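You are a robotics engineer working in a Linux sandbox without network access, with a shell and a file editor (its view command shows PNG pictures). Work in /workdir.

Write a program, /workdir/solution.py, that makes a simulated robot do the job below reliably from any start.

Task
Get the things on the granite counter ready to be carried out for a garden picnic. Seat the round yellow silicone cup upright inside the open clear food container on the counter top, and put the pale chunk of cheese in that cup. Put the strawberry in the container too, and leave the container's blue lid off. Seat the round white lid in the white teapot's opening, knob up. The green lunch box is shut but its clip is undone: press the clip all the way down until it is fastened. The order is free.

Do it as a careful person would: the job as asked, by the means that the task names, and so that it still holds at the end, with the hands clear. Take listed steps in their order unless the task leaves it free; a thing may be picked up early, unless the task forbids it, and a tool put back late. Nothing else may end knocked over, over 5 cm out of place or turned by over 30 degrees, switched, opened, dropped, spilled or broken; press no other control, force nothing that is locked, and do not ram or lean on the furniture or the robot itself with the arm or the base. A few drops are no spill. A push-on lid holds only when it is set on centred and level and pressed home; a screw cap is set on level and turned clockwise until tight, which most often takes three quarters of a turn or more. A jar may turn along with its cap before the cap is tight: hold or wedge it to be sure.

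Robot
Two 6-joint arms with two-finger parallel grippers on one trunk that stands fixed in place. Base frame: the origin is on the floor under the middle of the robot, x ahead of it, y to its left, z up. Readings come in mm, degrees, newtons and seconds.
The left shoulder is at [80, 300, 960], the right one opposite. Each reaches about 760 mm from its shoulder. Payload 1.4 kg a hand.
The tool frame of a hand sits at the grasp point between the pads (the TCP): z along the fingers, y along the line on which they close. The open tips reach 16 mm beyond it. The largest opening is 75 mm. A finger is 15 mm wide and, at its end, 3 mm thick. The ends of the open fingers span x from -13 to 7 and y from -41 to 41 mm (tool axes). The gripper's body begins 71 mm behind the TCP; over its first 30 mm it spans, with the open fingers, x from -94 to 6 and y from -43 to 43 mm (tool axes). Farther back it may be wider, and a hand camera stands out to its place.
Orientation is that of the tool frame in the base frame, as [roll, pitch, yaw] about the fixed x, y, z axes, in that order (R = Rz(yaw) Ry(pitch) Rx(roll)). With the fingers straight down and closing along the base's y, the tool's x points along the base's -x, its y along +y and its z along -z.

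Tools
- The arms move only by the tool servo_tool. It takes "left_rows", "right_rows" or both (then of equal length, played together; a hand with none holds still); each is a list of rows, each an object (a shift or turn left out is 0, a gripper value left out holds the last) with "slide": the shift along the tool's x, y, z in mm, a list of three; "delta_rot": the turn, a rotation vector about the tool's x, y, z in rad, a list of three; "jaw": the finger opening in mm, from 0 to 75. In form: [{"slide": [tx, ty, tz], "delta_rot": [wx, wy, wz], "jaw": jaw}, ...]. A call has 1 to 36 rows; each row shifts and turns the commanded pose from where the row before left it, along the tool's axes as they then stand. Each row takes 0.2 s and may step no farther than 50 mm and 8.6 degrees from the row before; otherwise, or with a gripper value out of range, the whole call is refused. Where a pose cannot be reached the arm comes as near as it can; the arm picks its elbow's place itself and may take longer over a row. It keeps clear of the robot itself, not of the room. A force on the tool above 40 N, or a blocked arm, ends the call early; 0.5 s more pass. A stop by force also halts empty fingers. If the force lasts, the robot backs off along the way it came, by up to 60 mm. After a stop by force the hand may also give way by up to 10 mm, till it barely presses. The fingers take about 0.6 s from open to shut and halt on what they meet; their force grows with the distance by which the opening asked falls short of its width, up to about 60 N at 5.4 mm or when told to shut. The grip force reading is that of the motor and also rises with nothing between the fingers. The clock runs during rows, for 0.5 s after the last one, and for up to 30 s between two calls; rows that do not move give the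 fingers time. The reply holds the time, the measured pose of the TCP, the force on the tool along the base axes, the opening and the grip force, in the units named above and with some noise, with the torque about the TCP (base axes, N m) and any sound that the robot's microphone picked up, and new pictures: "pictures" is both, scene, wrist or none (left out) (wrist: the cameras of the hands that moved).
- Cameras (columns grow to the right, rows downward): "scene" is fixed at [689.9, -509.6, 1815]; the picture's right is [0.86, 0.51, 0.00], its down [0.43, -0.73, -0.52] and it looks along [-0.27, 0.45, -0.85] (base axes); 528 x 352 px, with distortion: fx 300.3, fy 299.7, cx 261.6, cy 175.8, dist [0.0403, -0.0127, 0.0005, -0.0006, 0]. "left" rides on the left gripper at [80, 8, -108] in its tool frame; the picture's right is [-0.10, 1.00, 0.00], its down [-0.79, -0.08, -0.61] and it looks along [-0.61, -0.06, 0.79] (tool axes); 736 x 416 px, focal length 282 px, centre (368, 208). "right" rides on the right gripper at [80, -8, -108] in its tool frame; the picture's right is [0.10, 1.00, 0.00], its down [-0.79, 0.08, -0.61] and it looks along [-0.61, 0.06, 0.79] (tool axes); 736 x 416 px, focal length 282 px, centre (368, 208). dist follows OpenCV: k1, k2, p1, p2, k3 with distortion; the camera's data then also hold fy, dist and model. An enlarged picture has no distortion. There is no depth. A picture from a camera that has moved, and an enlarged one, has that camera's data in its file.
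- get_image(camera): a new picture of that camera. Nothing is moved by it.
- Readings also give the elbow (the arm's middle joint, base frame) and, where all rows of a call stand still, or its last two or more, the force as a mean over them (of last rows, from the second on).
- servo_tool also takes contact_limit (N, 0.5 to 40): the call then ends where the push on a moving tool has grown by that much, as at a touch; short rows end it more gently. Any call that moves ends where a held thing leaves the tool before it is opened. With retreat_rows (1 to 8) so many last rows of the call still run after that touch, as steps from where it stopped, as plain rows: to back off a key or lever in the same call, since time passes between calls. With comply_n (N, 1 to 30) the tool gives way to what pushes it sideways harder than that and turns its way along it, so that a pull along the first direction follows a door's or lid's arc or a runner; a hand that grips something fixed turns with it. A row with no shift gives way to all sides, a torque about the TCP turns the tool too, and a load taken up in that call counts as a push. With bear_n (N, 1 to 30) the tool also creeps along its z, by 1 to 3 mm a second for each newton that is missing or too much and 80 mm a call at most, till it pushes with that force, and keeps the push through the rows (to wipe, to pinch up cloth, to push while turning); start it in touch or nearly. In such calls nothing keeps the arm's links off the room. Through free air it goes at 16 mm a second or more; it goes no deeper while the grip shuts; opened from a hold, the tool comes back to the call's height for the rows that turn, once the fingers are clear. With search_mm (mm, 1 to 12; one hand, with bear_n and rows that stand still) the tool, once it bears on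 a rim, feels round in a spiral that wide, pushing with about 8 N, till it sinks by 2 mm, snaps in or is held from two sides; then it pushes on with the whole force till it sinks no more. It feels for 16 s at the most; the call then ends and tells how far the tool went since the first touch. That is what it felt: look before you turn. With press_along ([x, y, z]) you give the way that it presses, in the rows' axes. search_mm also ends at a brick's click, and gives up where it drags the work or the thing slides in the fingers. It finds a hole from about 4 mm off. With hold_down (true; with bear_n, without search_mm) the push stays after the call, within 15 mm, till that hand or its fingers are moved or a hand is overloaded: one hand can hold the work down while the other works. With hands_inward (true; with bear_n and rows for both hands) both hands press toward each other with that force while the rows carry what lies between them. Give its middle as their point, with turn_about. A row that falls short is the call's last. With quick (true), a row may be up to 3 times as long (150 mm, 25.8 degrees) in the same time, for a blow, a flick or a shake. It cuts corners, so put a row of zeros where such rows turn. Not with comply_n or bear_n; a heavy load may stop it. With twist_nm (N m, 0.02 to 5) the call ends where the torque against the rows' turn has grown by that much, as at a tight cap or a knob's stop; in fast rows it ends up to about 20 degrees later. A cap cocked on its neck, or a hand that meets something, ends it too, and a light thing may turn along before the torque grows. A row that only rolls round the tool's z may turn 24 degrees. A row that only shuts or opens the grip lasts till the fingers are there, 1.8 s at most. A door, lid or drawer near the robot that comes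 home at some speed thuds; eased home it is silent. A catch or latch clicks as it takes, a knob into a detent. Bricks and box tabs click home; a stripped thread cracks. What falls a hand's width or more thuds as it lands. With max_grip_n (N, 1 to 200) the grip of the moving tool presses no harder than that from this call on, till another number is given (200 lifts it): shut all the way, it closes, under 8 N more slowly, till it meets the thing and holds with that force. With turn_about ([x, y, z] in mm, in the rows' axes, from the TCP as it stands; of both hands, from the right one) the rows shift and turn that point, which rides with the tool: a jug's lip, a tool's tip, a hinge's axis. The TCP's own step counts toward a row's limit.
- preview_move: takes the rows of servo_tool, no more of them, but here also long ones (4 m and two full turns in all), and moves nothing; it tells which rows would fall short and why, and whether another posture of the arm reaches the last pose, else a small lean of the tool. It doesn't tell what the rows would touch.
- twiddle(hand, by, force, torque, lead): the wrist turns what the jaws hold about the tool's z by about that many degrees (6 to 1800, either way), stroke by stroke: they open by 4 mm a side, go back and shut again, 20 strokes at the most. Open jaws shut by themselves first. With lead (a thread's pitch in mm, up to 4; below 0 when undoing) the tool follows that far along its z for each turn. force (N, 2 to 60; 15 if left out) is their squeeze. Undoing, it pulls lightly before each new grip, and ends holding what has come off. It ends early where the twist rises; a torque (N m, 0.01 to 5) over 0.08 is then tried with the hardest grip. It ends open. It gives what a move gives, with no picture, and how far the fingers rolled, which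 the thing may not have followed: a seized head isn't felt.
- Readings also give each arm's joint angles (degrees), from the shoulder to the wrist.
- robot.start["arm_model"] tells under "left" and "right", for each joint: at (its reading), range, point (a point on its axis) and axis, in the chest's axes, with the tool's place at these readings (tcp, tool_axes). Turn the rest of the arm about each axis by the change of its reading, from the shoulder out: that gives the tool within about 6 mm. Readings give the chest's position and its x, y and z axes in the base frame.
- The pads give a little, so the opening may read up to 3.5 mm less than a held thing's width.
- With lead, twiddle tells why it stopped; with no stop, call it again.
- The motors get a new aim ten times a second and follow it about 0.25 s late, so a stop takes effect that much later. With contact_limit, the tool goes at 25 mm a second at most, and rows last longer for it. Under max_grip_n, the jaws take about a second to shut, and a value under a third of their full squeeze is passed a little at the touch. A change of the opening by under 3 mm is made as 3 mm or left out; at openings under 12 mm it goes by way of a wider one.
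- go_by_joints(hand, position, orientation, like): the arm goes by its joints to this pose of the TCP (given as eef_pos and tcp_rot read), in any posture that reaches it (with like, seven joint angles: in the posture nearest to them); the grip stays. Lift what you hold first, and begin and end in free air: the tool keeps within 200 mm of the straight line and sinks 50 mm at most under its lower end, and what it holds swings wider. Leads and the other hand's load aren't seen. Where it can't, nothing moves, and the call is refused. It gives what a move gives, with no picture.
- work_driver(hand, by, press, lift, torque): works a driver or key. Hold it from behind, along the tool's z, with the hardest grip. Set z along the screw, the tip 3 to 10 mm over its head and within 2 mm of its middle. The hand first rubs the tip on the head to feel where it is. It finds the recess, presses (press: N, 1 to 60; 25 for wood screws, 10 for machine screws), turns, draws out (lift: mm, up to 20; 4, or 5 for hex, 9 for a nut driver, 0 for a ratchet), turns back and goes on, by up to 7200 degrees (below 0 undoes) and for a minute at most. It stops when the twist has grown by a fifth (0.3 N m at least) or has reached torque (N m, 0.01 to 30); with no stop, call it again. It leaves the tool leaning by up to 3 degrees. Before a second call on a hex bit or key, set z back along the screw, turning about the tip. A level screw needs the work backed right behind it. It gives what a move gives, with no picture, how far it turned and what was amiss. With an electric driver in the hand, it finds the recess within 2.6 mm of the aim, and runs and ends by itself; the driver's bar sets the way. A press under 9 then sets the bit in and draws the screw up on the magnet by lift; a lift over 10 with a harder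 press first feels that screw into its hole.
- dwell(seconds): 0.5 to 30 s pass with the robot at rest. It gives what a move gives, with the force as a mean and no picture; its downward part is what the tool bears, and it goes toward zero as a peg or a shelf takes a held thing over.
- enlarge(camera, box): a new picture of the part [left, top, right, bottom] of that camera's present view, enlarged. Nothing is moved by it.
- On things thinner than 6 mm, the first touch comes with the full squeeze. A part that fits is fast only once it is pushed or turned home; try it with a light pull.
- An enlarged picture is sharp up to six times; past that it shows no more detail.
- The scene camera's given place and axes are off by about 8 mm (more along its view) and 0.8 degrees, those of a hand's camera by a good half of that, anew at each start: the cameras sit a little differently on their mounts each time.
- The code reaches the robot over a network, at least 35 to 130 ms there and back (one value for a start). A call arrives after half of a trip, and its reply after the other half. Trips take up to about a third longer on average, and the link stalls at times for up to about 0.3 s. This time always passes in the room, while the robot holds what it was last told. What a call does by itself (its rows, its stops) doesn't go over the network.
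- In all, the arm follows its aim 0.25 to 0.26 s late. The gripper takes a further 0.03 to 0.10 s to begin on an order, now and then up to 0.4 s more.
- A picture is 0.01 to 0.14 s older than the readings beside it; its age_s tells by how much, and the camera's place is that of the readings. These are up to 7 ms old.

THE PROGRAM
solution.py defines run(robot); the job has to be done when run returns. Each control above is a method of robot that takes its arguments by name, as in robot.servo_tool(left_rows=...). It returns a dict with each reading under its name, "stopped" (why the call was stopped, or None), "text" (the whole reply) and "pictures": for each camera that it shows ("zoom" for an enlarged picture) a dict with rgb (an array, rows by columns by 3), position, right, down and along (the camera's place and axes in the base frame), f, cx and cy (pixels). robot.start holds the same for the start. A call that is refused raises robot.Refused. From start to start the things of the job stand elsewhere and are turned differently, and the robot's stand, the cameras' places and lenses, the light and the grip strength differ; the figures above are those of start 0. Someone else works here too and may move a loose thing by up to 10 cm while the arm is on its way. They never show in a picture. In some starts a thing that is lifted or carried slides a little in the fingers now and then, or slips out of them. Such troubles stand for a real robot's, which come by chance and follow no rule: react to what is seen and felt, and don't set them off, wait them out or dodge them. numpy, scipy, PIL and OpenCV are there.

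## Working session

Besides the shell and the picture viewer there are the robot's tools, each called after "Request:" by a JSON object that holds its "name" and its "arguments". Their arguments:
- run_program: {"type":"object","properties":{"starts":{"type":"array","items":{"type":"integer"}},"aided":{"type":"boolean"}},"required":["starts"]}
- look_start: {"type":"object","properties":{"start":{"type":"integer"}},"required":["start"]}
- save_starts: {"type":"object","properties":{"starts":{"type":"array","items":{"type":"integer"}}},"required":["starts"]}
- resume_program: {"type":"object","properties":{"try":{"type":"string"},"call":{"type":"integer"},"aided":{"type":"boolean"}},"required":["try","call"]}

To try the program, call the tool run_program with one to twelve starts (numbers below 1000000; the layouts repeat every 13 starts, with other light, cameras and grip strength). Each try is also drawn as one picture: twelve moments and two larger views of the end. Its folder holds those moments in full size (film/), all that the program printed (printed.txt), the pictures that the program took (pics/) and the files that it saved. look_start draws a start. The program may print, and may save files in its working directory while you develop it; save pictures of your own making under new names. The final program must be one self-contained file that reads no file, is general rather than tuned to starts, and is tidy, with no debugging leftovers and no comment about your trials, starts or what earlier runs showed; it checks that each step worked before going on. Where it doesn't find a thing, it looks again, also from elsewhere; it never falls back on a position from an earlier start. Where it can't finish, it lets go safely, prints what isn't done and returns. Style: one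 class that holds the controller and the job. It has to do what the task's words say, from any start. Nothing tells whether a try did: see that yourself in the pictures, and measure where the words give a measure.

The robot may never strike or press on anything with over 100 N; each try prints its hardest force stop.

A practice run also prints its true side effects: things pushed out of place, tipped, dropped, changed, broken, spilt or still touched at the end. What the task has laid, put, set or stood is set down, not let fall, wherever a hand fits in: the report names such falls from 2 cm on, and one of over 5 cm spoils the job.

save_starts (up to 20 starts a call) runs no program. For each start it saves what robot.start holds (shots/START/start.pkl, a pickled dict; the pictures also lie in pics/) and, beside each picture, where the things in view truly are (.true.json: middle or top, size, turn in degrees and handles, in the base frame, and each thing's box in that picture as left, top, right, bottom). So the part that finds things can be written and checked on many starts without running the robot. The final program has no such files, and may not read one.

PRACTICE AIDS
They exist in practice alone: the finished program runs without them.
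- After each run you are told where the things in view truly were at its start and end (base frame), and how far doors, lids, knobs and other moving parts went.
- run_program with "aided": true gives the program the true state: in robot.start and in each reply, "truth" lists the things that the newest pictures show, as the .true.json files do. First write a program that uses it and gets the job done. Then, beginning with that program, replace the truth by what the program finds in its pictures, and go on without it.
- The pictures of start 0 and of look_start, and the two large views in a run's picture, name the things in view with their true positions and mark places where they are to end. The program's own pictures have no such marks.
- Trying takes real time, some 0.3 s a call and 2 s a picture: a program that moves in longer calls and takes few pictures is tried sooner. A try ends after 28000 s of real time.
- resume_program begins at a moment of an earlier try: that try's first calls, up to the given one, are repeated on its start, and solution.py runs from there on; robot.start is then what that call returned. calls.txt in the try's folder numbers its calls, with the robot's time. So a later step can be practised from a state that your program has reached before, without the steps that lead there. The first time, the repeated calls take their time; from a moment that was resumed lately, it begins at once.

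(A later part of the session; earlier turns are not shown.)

```bash
cd /workdir && wc -l dev/*.py && sed -n 1,330p dev/core.py
```

```text
    87 dev/ba0.py
    23 dev/ba1.py
    16 dev/ba2.py
    40 dev/col.py
  1450 dev/core.py
    48 dev/ctl.py
    15 dev/dig.py
    31 dev/dq.py
   127 dev/e1.py
     8 dev/ed.py
    76 dev/fit0.py
    11 dev/full_wrapper.py
    46 dev/geo.py
    59 dev/lab.py
    23 dev/lag.py
    37 dev/mount.py
    32 dev/off1.py
    30 dev/plan1.py
     8 dev/plan2.py
    10 dev/showlog.py
     8 dev/t1.py
    10 dev/tile.py
    16 dev/tp.py
     8 dev/v1.py
    18 dev/v2.py
    17 dev/viz.py
  2254 total
"""Gets the picnic things on the granite counter ready, by sight and touch."""
from contextlib import suppress
from types import SimpleNamespace

import cv2
import numpy as np
from scipy import ndimage, optimize
from scipy.spatial.transform import Rotation

TOP = 914.0                                    # height of the counter top, mm
UP = np.array([0.0, 0.0, 1.0])
SIDE = {'left': 1, 'right': -1}
OTHER = {'left': 'right', 'right': 'left'}

# The arm. Joints, in degrees: swing, shoulder, elbow, wrist pitch, lean, roll.
SHOULDER = {'left': np.array([60.0, 300, 960]), 'right': np.array([60.0, -300, 960])}
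HUB, UPPER_ARM, FOREARM, WRIST, ELBOW_SET = 20.0, 264.0, 252.3, 73.8, 13.8
TOOL = np.array([44.1, 0, 166.7])
STIFFNESS = np.array([80, 80, 80, 10, 10, 10])  # of the joints, N m a radian
PARK = (20, 5, 70, 86, 0, 0)
SURVEY = ((-5, 12, 62, 86, 0, 0), (-30, 15, 52, 86, 0, 0), (-15, 25, 25, 75, 0, 90),
          (-10, 25, 25, 75, 0, -90), (-25, 32, 42, 80, 0, 0))
# Spread of an arm's errors: joints, base shift, base turn, tool shift, tool turn, sag.
ARM_SPREAD = np.array([1, 1, 1.5, 3, 2, 3, 10, 5, 5, .5, .7, .6, .7, .9, 2.5, .3, .4, 1.3, .7, .7, .7, .4])

# A finger in the tool frame: its thickness along z, and its back edge.
FINGER_Z = np.array([-62, -46, -40, -30, -20, -10, 0, 8, 16.0])
FINGER_THICK = np.array([23.5, 22.6, 20.1, 15.8, 11.5, 7.3, 5.5, 4, 2.5])
BACK_X = np.array([-94, -70, -40, -30, -20, -10, -4.0])
BACK_Z = np.array([-71, -55, -23, -10.9, 1.6, 10.4, 14.9])

# Maps of the counter top: cell to base frame, and size.
FINE, FINE_SIZE = np.array([[1.5, 0, 270], [0, 1.5, -650], [0, 0, 1]]), (480, 868)
COARSE, COARSE_SIZE = np.array([[4.0, 0, 270], [0, 4, -650], [0, 0, 1]]), (180, 326)
CELLS = np.dstack(np.meshgrid(*map(np.arange, COARSE_SIZE))) * COARSE[0, 0] + COARSE[:2, 2]


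def turn(axis, degrees):
    """Rotation matrices about one coordinate axis."""
    a = np.radians(np.asarray(degrees, float))
    R = np.zeros(a.shape + (3, 3))
    i, j = (axis + 1) % 3, (axis + 2) % 3
    R[..., axis, axis] = 1
    R[..., i, i] = R[..., j, j] = np.cos(a)
    R[..., j, i] = np.sin(a)
    R[..., i, j] = -np.sin(a)
    return R


def spin(degrees):
    """Rotation matrices from rotation vectors."""
    return Rotation.from_rotvec(np.array(degrees, float), degrees=True).as_matrix()


def unspin(R):
    return Rotation.from_matrix(R).as_rotvec(degrees=True)


def flip(R):
    return np.swapaxes(R, -1, -2)


def aimed(heading, tilt, roll=0):
    """The tool with its fingers tilted from straight down toward a heading."""
    return turn(2, heading) @ turn(1, 180 - np.asarray(tilt, float)) @ turn(2, roll)


def tilt_of(R):
    return np.degrees(np.arccos(np.clip(-R[..., 2, 2], -1, 1)))


def norm(v):
    return np.linalg.norm(v, axis=-1)


def links(hand, q):
    """Shoulder, elbow, wrist, hand root, and the tool's place and axes."""
    q = np.asarray(q, float)
    swing = turn(2, q[..., 0])
    shoulder = SHOULDER[hand] + swing[..., 0] * HUB
    elbow = shoulder + (swing @ turn(1, q[..., 1]))[..., 2] * UPPER_ARM
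    wrist = elbow + (swing @ turn(1, q[..., 1] + q[..., 2] - ELBOW_SET))[..., 2] * FOREARM
    pitched = swing @ turn(1, q[..., 1:4].sum(-1))
    root = wrist + pitched[..., 2] * WRIST
    R = pitched @ turn(0, q[..., 4]) @ turn(2, q[..., 5])
    return shoulder, elbow, wrist, root, root + R @ TOOL, R


def joints(hand, p, R):
    """The joint angles for a tool pose, and the mm of reach to spare."""
    root = p - R @ TOOL - SHOULDER[hand]
    swing = np.degrees(np.arctan2(root[..., 1], root[..., 0]))
    M = flip(turn(2, swing)) @ R
    lean = -np.degrees(np.arcsin(np.clip(M[..., 1, 2], -1, 1)))
    roll = np.degrees(np.arctan2(M[..., 1, 0], M[..., 1, 1]))
    pitch = (np.arctan2(M[..., 0, 2], M[..., 2, 2]) + 1) % (2 * np.pi) - 1
    out = norm(root[..., :2]) - HUB - WRIST * np.sin(pitch)
    up = root[..., 2] - WRIST * np.cos(pitch)
    span = np.hypot(out, up)
    bend = np.arccos(np.clip((span ** 2 - UPPER_ARM ** 2 - FOREARM ** 2) / (2 * UPPER_ARM * FOREARM), -1, 1))
    shoulder = np.degrees(np.arctan2(out, up) - np.arctan2(FOREARM * np.sin(bend), UPPER_ARM + FOREARM * np.cos(bend)))
    elbow = np.degrees(bend) + ELBOW_SET
    q = np.stack([swing, shoulder, elbow, np.degrees(pitch) - shoulder - elbow, lean, roll], -1)
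    return q, UPPER_ARM + FOREARM - span


def bent_pose(hand, q, errors):
    """Where the tool truly is at these joint readings, given the arm's errors."""
    shoulder, elbow, wrist, root, _, R = links(hand, q)
    swing, weight = turn(2, q[..., 0]), root + R @ [30, 0, 70]
    sag = np.zeros(q.shape)
    for i, (joint, axis, arm) in enumerate(((shoulder, 0, 400), (elbow, 0, 300), (wrist, 0, 120), (root, 1, 40))):
        sag[..., i + 1] = errors[18 + i] * ((weight - joint) * swing[..., axis]).sum(-1) / arm
    p, R = links(hand, q + errors[:6] + sag)[4:]
    base = spin(errors[9:12])
    p = (p + R @ errors[12:15] - SHOULDER[hand]) @ base.T + SHOULDER[hand] + errors[6:9]
    return p, base @ R @ spin(errors[15:18])


def shape(cue, profile, core=(0, 0), wall=0, top=(), extras=(), radius=0, heights=()):
    """A thing whose outside lies `profile` (offset, height) off a rectangle of half sides `core`.

    It holds its hull's points, a table of distances to it and balls (x, y, z, r) for what sticks out.
    `radius` and `heights` tell where its bulk is, `cue` which colour cue shows its outline.
    """
    profile = np.array(profile, float)
    a = np.linspace(0, np.pi / 2, 7 if core[0] else 13)
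    hull = np.unique(np.vstack([np.c_[i * (core[0] + r * np.cos(a)), j * (core[1] + r * np.sin(a)), np.full(len(a), z)]
                                for r, z in profile for i in (1, -1) for j in (1, -1)]).round(3), axis=0)
    inside = np.maximum(profile[::-1] - [wall, 0], [0, wall]) if wall else np.reshape(top, (-1, 2))
    section = np.vstack([[-200, -200], [profile[0, 0], -200], profile, inside])
    section = np.vstack([section, [-200, section[-1, 1]]])
    solid = cv2.fillPoly(np.zeros((640, 640), np.uint8), [((section + 100) * 2).round().astype(np.int32)], 1)
    distance = (ndimage.distance_transform_edt(1 - solid) - ndimage.distance_transform_edt(solid)) / 2
    extras = np.reshape(extras, (-1, 4))
    return SimpleNamespace(cue=cue, hull=hull, core=np.array(core), distance=distance, extras=extras,
                           rough=hull[::len(hull) // 40 + 1], extent=np.r_[norm(hull), norm(extras[:, :3]) + extras[:, 3]].max(),
                           radius=radius, heights=heights, yaws=range(0, 180, 10) if core[0] else (0,))


def distance_to(thing, local):
    """The distance of points, given in a thing's own frame, from that thing."""
    d = abs(local[..., :2]) - thing.core
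    offset = norm(np.maximum(d, 0)) + np.minimum(d.max(-1), 0)
    cell = ((np.stack([local[..., 2], offset]) + 100) * 2 + .5).clip(0, 639).astype(int)
    distance = thing.distance[cell[0], cell[1]]
    for ball in thing.extras:
        distance = np.minimum(distance, norm(local - ball[:3]) - ball[3])
    return distance


def standing(x, y, yaw=0.0, height=0.0):
    """The pose of a thing that stands level: the middle of its foot, its tilts about x and y, and its yaw."""
    return np.array([x, y, TOP + height, 0, 0, yaw])


def axes_of(at):
    return spin(at[..., 3:] * [1, 1, 0]) @ turn(2, at[..., 5])


def pose_of(p, A):
    """The pose of a thing at this place with these axes."""
    axis = np.cross(UP, A[:, 2])
    tilt = axis / (norm(axis) + 1e-9) * np.degrees(np.arctan2(norm(axis), A[2, 2]))
    rest = spin(-tilt) @ A
    return np.r_[p, tilt[:2], np.degrees(np.arctan2(rest[1, 0], rest[0, 0]))]


def placed(points, at):
    """A thing's points when it is at this pose, or at each of these."""
    return points @ flip(axes_of(at)) + at[..., None, :3]


def mapped(H, points):
    w = points @ H[:, :2].T + H[:, 2]
    return w[..., :2] / w[..., 2:]


def project(view, points):
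    d = (points - view.p) @ view.C
    return d[..., :2] / np.maximum(d[..., 2:], 1) * view.K[0, 0] + view.K[:2, 2]


def plane_to_picture(view, height=0.0, nudge=None):
    """Homography from a level plane over the counter to the picture."""
    p, C = (view.p, view.C) if nudge is None else (view.p + nudge[:3], spin(nudge[3:]) @ view.C)
    return view.K @ C.T @ np.array([[1, 0, -p[0]], [0, 1, -p[1]], [0, 0, TOP + height - p[2]]])


def sample(image, pixels):
    u = pixels.astype(np.float32)
    return cv2.remap(image, u[..., 0], u[..., 1], cv2.INTER_LINEAR)


def blur(image, sigma):
    return cv2.GaussianBlur(image.astype(np.float32), (0, 0), sigma)


def ramp(values, low, high):
    return np.clip((values - low) / (high - low), 0, 1).astype(np.float32)


THINGS = {
    'box': shape('green', [(10, 0), (14.5, 6.3), (14.5, 69.3), (12.7, 73.3)], core=(90.3, 54.4), radius=85, heights=(25, 60),
                 extras=[(x, y, 62, 14) for x in (-14, 0, 14) for y in (76, 92)] + [(x, 72, 48, 10) for x in (40, 60, 80)]),
    'cup': shape('yellow', [(21.4, 0), (33.8, 30.5)], wall=2, radius=26, heights=(12, 22)),
    'berry': shape('red', [(14 * np.sin(a), 11.7 - 11.7 * np.cos(a)) for a in np.linspace(.2, 2.94, 8)],
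                   extras=[(0, 0, 18, 11)], radius=11, heights=(12,)),
    'cheese': shape('pale', [(1, 0), (2, 2), (2, 24), (1, 26)], core=(17, 14), radius=17, heights=(13,)),
    'teapot': shape('cool', [(45.4, 0), (52.9, 10), (60.7, 25), (67.9, 40), (71, 55), (70.2, 70), (66.3, 85), (63.3, 95),
                             (58.9, 104), (50, 111), (41.8, 117.8)], radius=55, heights=(25, 55, 85),
                    extras=[(x, 0, z, r) for x, z, r in (
                        (88, 98, 9), (98, 95, 9), (106, 89, 9), (113, 80, 9), (116, 70, 9), (114, 60, 9), (108, 50, 9),
                        (91, 35, 9), (-90, 52, 17), (-99, 62, 14), (-104, 75, 12), (-108, 87, 11), (-116, 101, 9), (-124, 115, 8))]),
    'lid': shape('cool', [(37, 0), (43.8, 8.5), (42.8, 10.5), (30, 18), (12, 24)], radius=36, heights=(13,),
                 top=[(6, 26), (6, 30), (10, 33), (10, 37), (6, 40)]),
    'container': shape('cool', [(22, 0), (29, 50), (29, 57.5)], core=(34.5, 22.3), wall=3, radius=45, heights=(12, 45)),
}


def pinches(depth, *sites):
    """Tool poses in a thing's frame that close on sites (spot, normal, width), the tips so deep under the spot."""
    z = np.linspace(16, -60, 153)
    outline = np.r_[np.c_[0 * z + 6.5, 0 * z, z], np.c_[np.interp(z, BACK_Z, BACK_X), 0 * z, z], np.linspace([6.5, 0, 16], [-4, 0, 16], 22)]
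    found = []
    for spot, normal, width in sites:
        normal = normal / norm(normal)
        down = normal * normal[2] - UP
        down /= norm(down)
        for angle in range(0, 86, 5):
            along, _, deep = turn(1, -angle) @ outline.T
            section = along[abs(deep - deep.max() + depth) < .5]
            middle = [min((section.min() + section.max()) / 2, section.min() + 10), 0, deep.max() - depth]
            for y in (normal, -normal):
                R = np.c_[np.cross(y, down), y, down]
                found.append((spot - R @ middle, R @ turn(1, -angle), -down, width))
    p, R, out, width = map(np.array, zip(*found))
    return SimpleNamespace(p=p, R=R, out=out, width=width)


def handling(pinch, squeeze, wide, narrow, host=None, rest=0, spots=None, lean=0, over=0, soft=False):
    """How a thing is moved: its pinches, their force and the jaws' play before and after them.

    It belongs in `host`, `rest` mm over its foot. It is carried `over` mm above that foot, and may be let go
    within the bounds `spots` of the host's frame, leaning by up to `lean` degrees.
    """
    return SimpleNamespace(**locals())


HANDLING = {
    'lid': handling(pinches(7, ([0, 0, 35], [0, 1, 0], 20)), 30, 24, 14,
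                    'teapot', 109, ((0, 0), (0, 0), (110.5, 110.5)), 0, 135),
    'berry': handling(pinches(7, ([0, 0, 13], [0, 1, 0], 28)), 1.4, 24, 4,
                      'container', 3, ((-40, 40), (-28, 28), (5, 18)), 10, 72, soft=True),
    'cup': handling(pinches(12, ([32.8, 0, 30.5], [.93, 0, -.37], 3)), 8, 22, 10,
                    'container', 3, ((-23, 23), (-11, 11), (5, 18)), 5, 72),
    'cheese': handling(pinches(9, ([0, 0, 17], [0, 1, 0], 32), ([0, 0, 17], [1, 0, 0], 38)), 2.5, 24, 5,
                       'cup', 18, ((-2, 2), (-2, 2), (20, 30)), 10, 69, soft=True),
    'container': handling(pinches(18, *[([x, 50 * s, 57.5], [0, s, -.1], 3) for x in (-22, 0, 22) for s in (1, -1)],
                                  *[([62 * s, 0, 57.5], [s, 0, -.1], 3) for s in (1, -1)]), 20, 22, 12)}


class Trouble(Exception):
    """Something is not as the plan needs it."""


class Picnic:
    """The controller of both arms and the job."""

    def __init__(self, robot):
        self.robot = robot
        self.reply = robot.start
        self.errors = {hand: np.zeros(len(ARM_SPREAD)) for hand in SIDE}
        self.fixes = {hand: [] for hand in SIDE}
        self.mount = {}
        self.white = {}
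        self.texture = np.zeros(FINE_SIZE[::-1], np.float32)
        self.cover = np.zeros(FINE_SIZE[::-1], np.float32)
        self.edge = None
        self.at = {}
        self.doubted = set()
        self.held = None
        self.home = None
        self.clicks = 0
        self.chance = np.random.default_rng(0)

    # ---------------------------------------------------------------- moving

    def reading(self, hand):
        """The tool's pose as the motors tell it."""
        roll, pitch, yaw = self.reply[hand + '_tcp_rot']
        return np.array(self.reply[hand + '_eef_pos'], float), turn(2, yaw) @ turn(1, pitch) @ turn(0, roll)

    def posture(self, hand):
        return joints(hand, *self.reading(hand))[0]

    def gap(self, hand):
        return self.reply[hand + '_finger_gap']

    def pose(self, hand):
        """The tool's true pose."""
        return bent_pose(hand, self.posture(hand), self.errors[hand])

    def order_for(self, hand, p, R):
        """The pose to ask for so that the tool truly gets to (p, R)."""
        ask_p, ask_R = p, R
        for _ in range(3):
            q = joints(hand, ask_p, ask_R)[0]
            plain_p, plain_R = links(hand, q)[4:]
            true_p, true_R = bent_pose(hand, q, self.errors[hand])
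            ask_p, ask_R = p + plain_p - true_p, R @ flip(true_R) @ plain_R
        return ask_p, ask_R

    def play(self, hand, rows, **options):
        """Send rows; tells whether they ran to their end."""
        for i in range(0, len(rows), 36):
            self.reply = self.robot.servo_tool(**{hand + '_rows': rows[i:i + 36]}, **options)
            self.clicks += any(line.startswith('heard') and 'click' in line for line in self.reply['text'].splitlines())
            stop = self.reply['stopped']
            if stop and (self.held or 'left the tool' not in stop):
                raise Trouble(stop)
            if stop or 'out of reach' in self.reply['text']:
                return False
        return True

    @staticmethod
    def rows(places, axes, jaw=None):
        """The steps from each of these poses to the next."""
        rows = [{'slide': (R0.T @ (p - p0)).tolist(), 'delta_rot': np.radians(unspin(R0.T @ R)).tolist()}
                for p0, R0, p, R in zip(places, axes, places[1:], axes[1:])]
```

```bash
cd /workdir && cat dev/lag.py && cat solution.py && cat dev/lab.py && cat dev/full_wrapper.py
```

```text
from lab import *
import sys
def series(run):
    V,L=pickle.load(open(f'/workdir/runs/{run}/log.pkl','rb'))
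    S=pickle.load(open(f"/workdir/shots/{int(run.split('start')[1])%13}/start.pkl",'rb'))
    cmd={h:(np.array([306.,300*SIDE[h],885.5]),aimed(0,0)) for h in SIDE}
    out={h:[] for h in SIDE}
    for n,name,kw,r in L:
        for h in SIDE:
            if h+'_rows' not in kw: continue
            p,R=cmd[h]; Q=[joints(h,p,R)[0]]
            for row in kw[h+'_rows']:
                p=p+R@row.get('slide',[0,0,0]); R=R@spin(np.degrees(row.get('delta_rot',[0,0,0]))); Q.append(joints(h,p,R)[0])
            ro,pi,ya=r[h+'_tcp_rot']; pm,Rm=np.array(r[h+'_eef_pos']),turn(2,ya)@turn(1,pi)@turn(0,ro)
            if r['stopped']: p,R=pm,Rm
            cmd[h]=p,R
            out[h].append((n,np.array(Q),joints(h,pm,Rm)[0],p-pm,r['stopped']))
    return out
if __name__=='__main__':
    o=series(sys.argv[1]); h=sys.argv[2]
    np.set_printoptions(precision=2)
    for n,Q,qm,d,st in o[h]:
        if int(sys.argv[3])<=n<=int(sys.argv[4]): print(n,len(Q)-1,'dq',(Q[-1]-Q[0]).round(1),'lag',Q[-1]-qm,'mm',d.round(1),st or '')
import sys
sys.path.insert(0,'/workdir/dev')
from lab import *
def run(robot):
    c=Lab(robot); rng=np.random.default_rng(1)
    for hand in SIDE:
        p, _ = c.reading(hand)
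        c.line(hand, np.array([300, p[1], 1010]), aimed(0, 5)); c.swing(hand, c.mirrored(hand, PARK))
    for h in SIDE:
        for q0 in ((-20,42,40,10,0,0),(-25,25,58,42,5,20),(-10,0,88,45,-5,-30)):
            c.swing(h,c.mirrored(h,q0))
            for i in range(22):
                d=rng.normal(size=6)*rng.choice([.5,1.2,2.5],6)-.3*(c.posture(h)-c.mirrored(h,q0))
                c.swing(h,c.posture(h)+d)
        c.swing(h, c.mirrored(h, PARK))
    pickle.dump(robot.start|{'pictures':0},open('start.pkl','wb')); c.done()
import pickle,time
from core import *
np.set_printoptions(suppress=True,precision=1,linewidth=190)
class Rec:
    def __init__(s,robot): s.robot=robot; s.start=robot.start; s.Refused=robot.Refused; s.n=0; s.log=[]
    def __getattr__(s,name):
        def f(**kw):
            s.n+=1; r=getattr(s.robot,name)(**kw); s.log.append((s.n,name,kw,{k:v for k,v in r.items() if k!='pictures'})); return r
        return f
class Lab(Picnic):
    def __init__(s,robot,state=None):
        super().__init__(Rec(robot)); s.views=[]
        if state:
            d=pickle.load(open(state,"rb")); s.robot.n=d.pop('n'); s.__dict__.update(d)
            s.at={k:(standing(*a) if len(a)==3 else a) for k,a in s.at.items()}; s.__dict__.pop('load',0); s.__dict__.pop('base',0)
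    def mark(s,name):
        d={k:v for k,v in s.__dict__.items() if k not in('robot','views','reply')}; d['n']=s.robot.n
        pickle.dump(d,open(name+'.pkl','wb')); print('mark',name,'call',s.robot.n)
    def look(s,hand):
        p0,R0=s.pose(hand); v=super().look(hand); p,R=s.pose(hand); s.keepview(v)
        print(f' [{s.robot.n}] look',hand,v.sure and len(v.granite),'moved',p-p0,'at',p,'tilt',int(np.degrees(np.arccos(-R[2,2]))))
        return v
    def keepview(s,v):
        d=dict(v.__dict__); [d.pop(k,None) for k in('cues','shows','grey','plain')]
        d.update(n=s.robot.n,poses={h:s.pose(h) for h in SIDE},gaps={h:s.gap(h) for h in SIDE},at={k:a.copy() for k,a in s.at.items()},white=s.white.get(v.hand))
        s.views.append(d)
    def zoom(s,v,X,rad):
        u=project(v,np.array(X,float)); H,W=v.rgb.shape[:2]; r=v.K[0,0]*rad/((X-v.p)@v.C[:,2])
        box=[int(max(0,u[0]-r*W/H)),int(max(0,u[1]-r)),int(min(W,u[0]+r*W/H)),int(min(H,u[1]+r))]
        try: P=s.robot.enlarge(camera=v.hand,box=box)['pictures']['zoom']
        except Exception as e: print('zoom',box,e); return
        pr,Rr=s.reading(v.hand); pt,Rt=s.pose(v.hand)
        z=SimpleNamespace(hand=v.hand,rgb=P['rgb'],p=v.p,C=v.C,K=np.array([[P['f'],0,P['cx']-.5],[0,P['f'],P['cy']-.5],[0,0,1]]),zoom=True,raw={k:P[k] for k in P if k!='rgb'})
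        s.keepview(z); return z
    def tell(s,hand,tag='',want=None):
        r=s.reply; p,R=s.pose(hand)
        print(f' [{s.robot.n}] {tag} p',p,'' if want is None else f'err {p-want[0]} {unspin(R@want[1].T)}','F',np.array(r[hand+'_force']),'gap',r[hand+'_finger_gap'],r[hand+'_gripper_force'],r['stopped'] or '',[l for l in r['text'].split('\n') if any(w in l for w in('ound','click','thud','reach'))] or '')
    def truth(s,*names):
        for a in s.robot.log[-1][3].get('truth',[]):
            if a['name'] in names: print('   truth',a['name'],a['centre'],a.get('yaw',''),a.get('tilt',''),a.get('now',''))
    def say(s,hand,tag,start):
        r=s.robot.get_image(camera=hand) if 'truth' in s.robot.start else {}
        print('  ',tag,s.pose(hand)[0]-start,np.array(s.reply[hand+'_force']),s.gap(hand),s.reply[hand+'_gripper_force'],s.clicks,[(a['now'] if 'now' in a else (a['centre'][0],a['tilt'])) for a in r.get('truth',[]) if a['name'] in('lunch box clip','lunch box')])
    def debug(s,tag,name,at=None,support=None,was=None,view=None):
        if was is None: was=s.at.get(name)
        T=[a for a in s.robot.log[-1][3].get('truth',[]) if a['name']==NAME[name]]
        r=s.reply; mid=None if at is None else placed(np.array([0,0,THINGS[name].hull[:,2].max()/2 if name!='lid' else 20]),at)[0]
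        print(f'   {tag} {name}',*(() if at is None else (mid,at[3:],'d',(at-was)[:3] if was is not None else '',f'sup {support or 0:.2f}')),*(() if view is None or at is None else (f'fill {s.filled(view,name,at):.2f}',)),*(('gap',s.gap(s.held.hand),r[s.held.hand+'_gripper_force']) if s.held else ()),*(('TRUE',np.array(T[0]['centre']),T[0]['yaw'],T[0]['tilt']) if T else ()))
    def play(s,hand,rows,**kw):
        try: ok=super().play(hand,rows,**kw)
        except Trouble: print(f' [{s.robot.n}] !!',s.reply['stopped'],np.array(s.reply[hand+'_force'])); raise
        ex=[l[:140] for l in s.reply['text'].split('\n') if not any(l.startswith(w) for w in ('t:','left','right','chest','stops so','taken'))]
        if ex or not ok: print(f' [{s.robot.n}] !!',s.reply['stopped'],ex,np.array(s.reply[hand+'_force']))
        return ok
    def done(s): pickle.dump((s.views,s.robot.log),open('log.pkl','wb'))
def gaze(cam,target,roll=0,hand='left'):
    d=np.array(target,float)-cam; az=np.degrees(np.arctan2(d[1],d[0])); t=np.degrees(np.arctan2(norm(d[:2]),-d[2]))
    R=aimed(az,t)@turn(2,roll)@turn(1,38-12); return np.array(cam)-R@[80,8*SIDE[hand],-108],R
NAME={'box':'lunch box','cup':'muffin cup','berry':'strawberry','cheese':'parmesan chunk','teapot':'teapot','lid':'teapot lid','container':'food container'}
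import sys
sys.path.insert(0,'/workdir/dev')
from lab import *
def run(robot):
    c=Lab(robot)
    try:
        c.survey(); c.mark('surveyed'); print({k:a[[0,1,5]] for k,a in c.at.items()})
        c.do_job()
    except BaseException:
        import traceback; traceback.print_exc(file=sys.stdout); raise
    finally: c.done()
```

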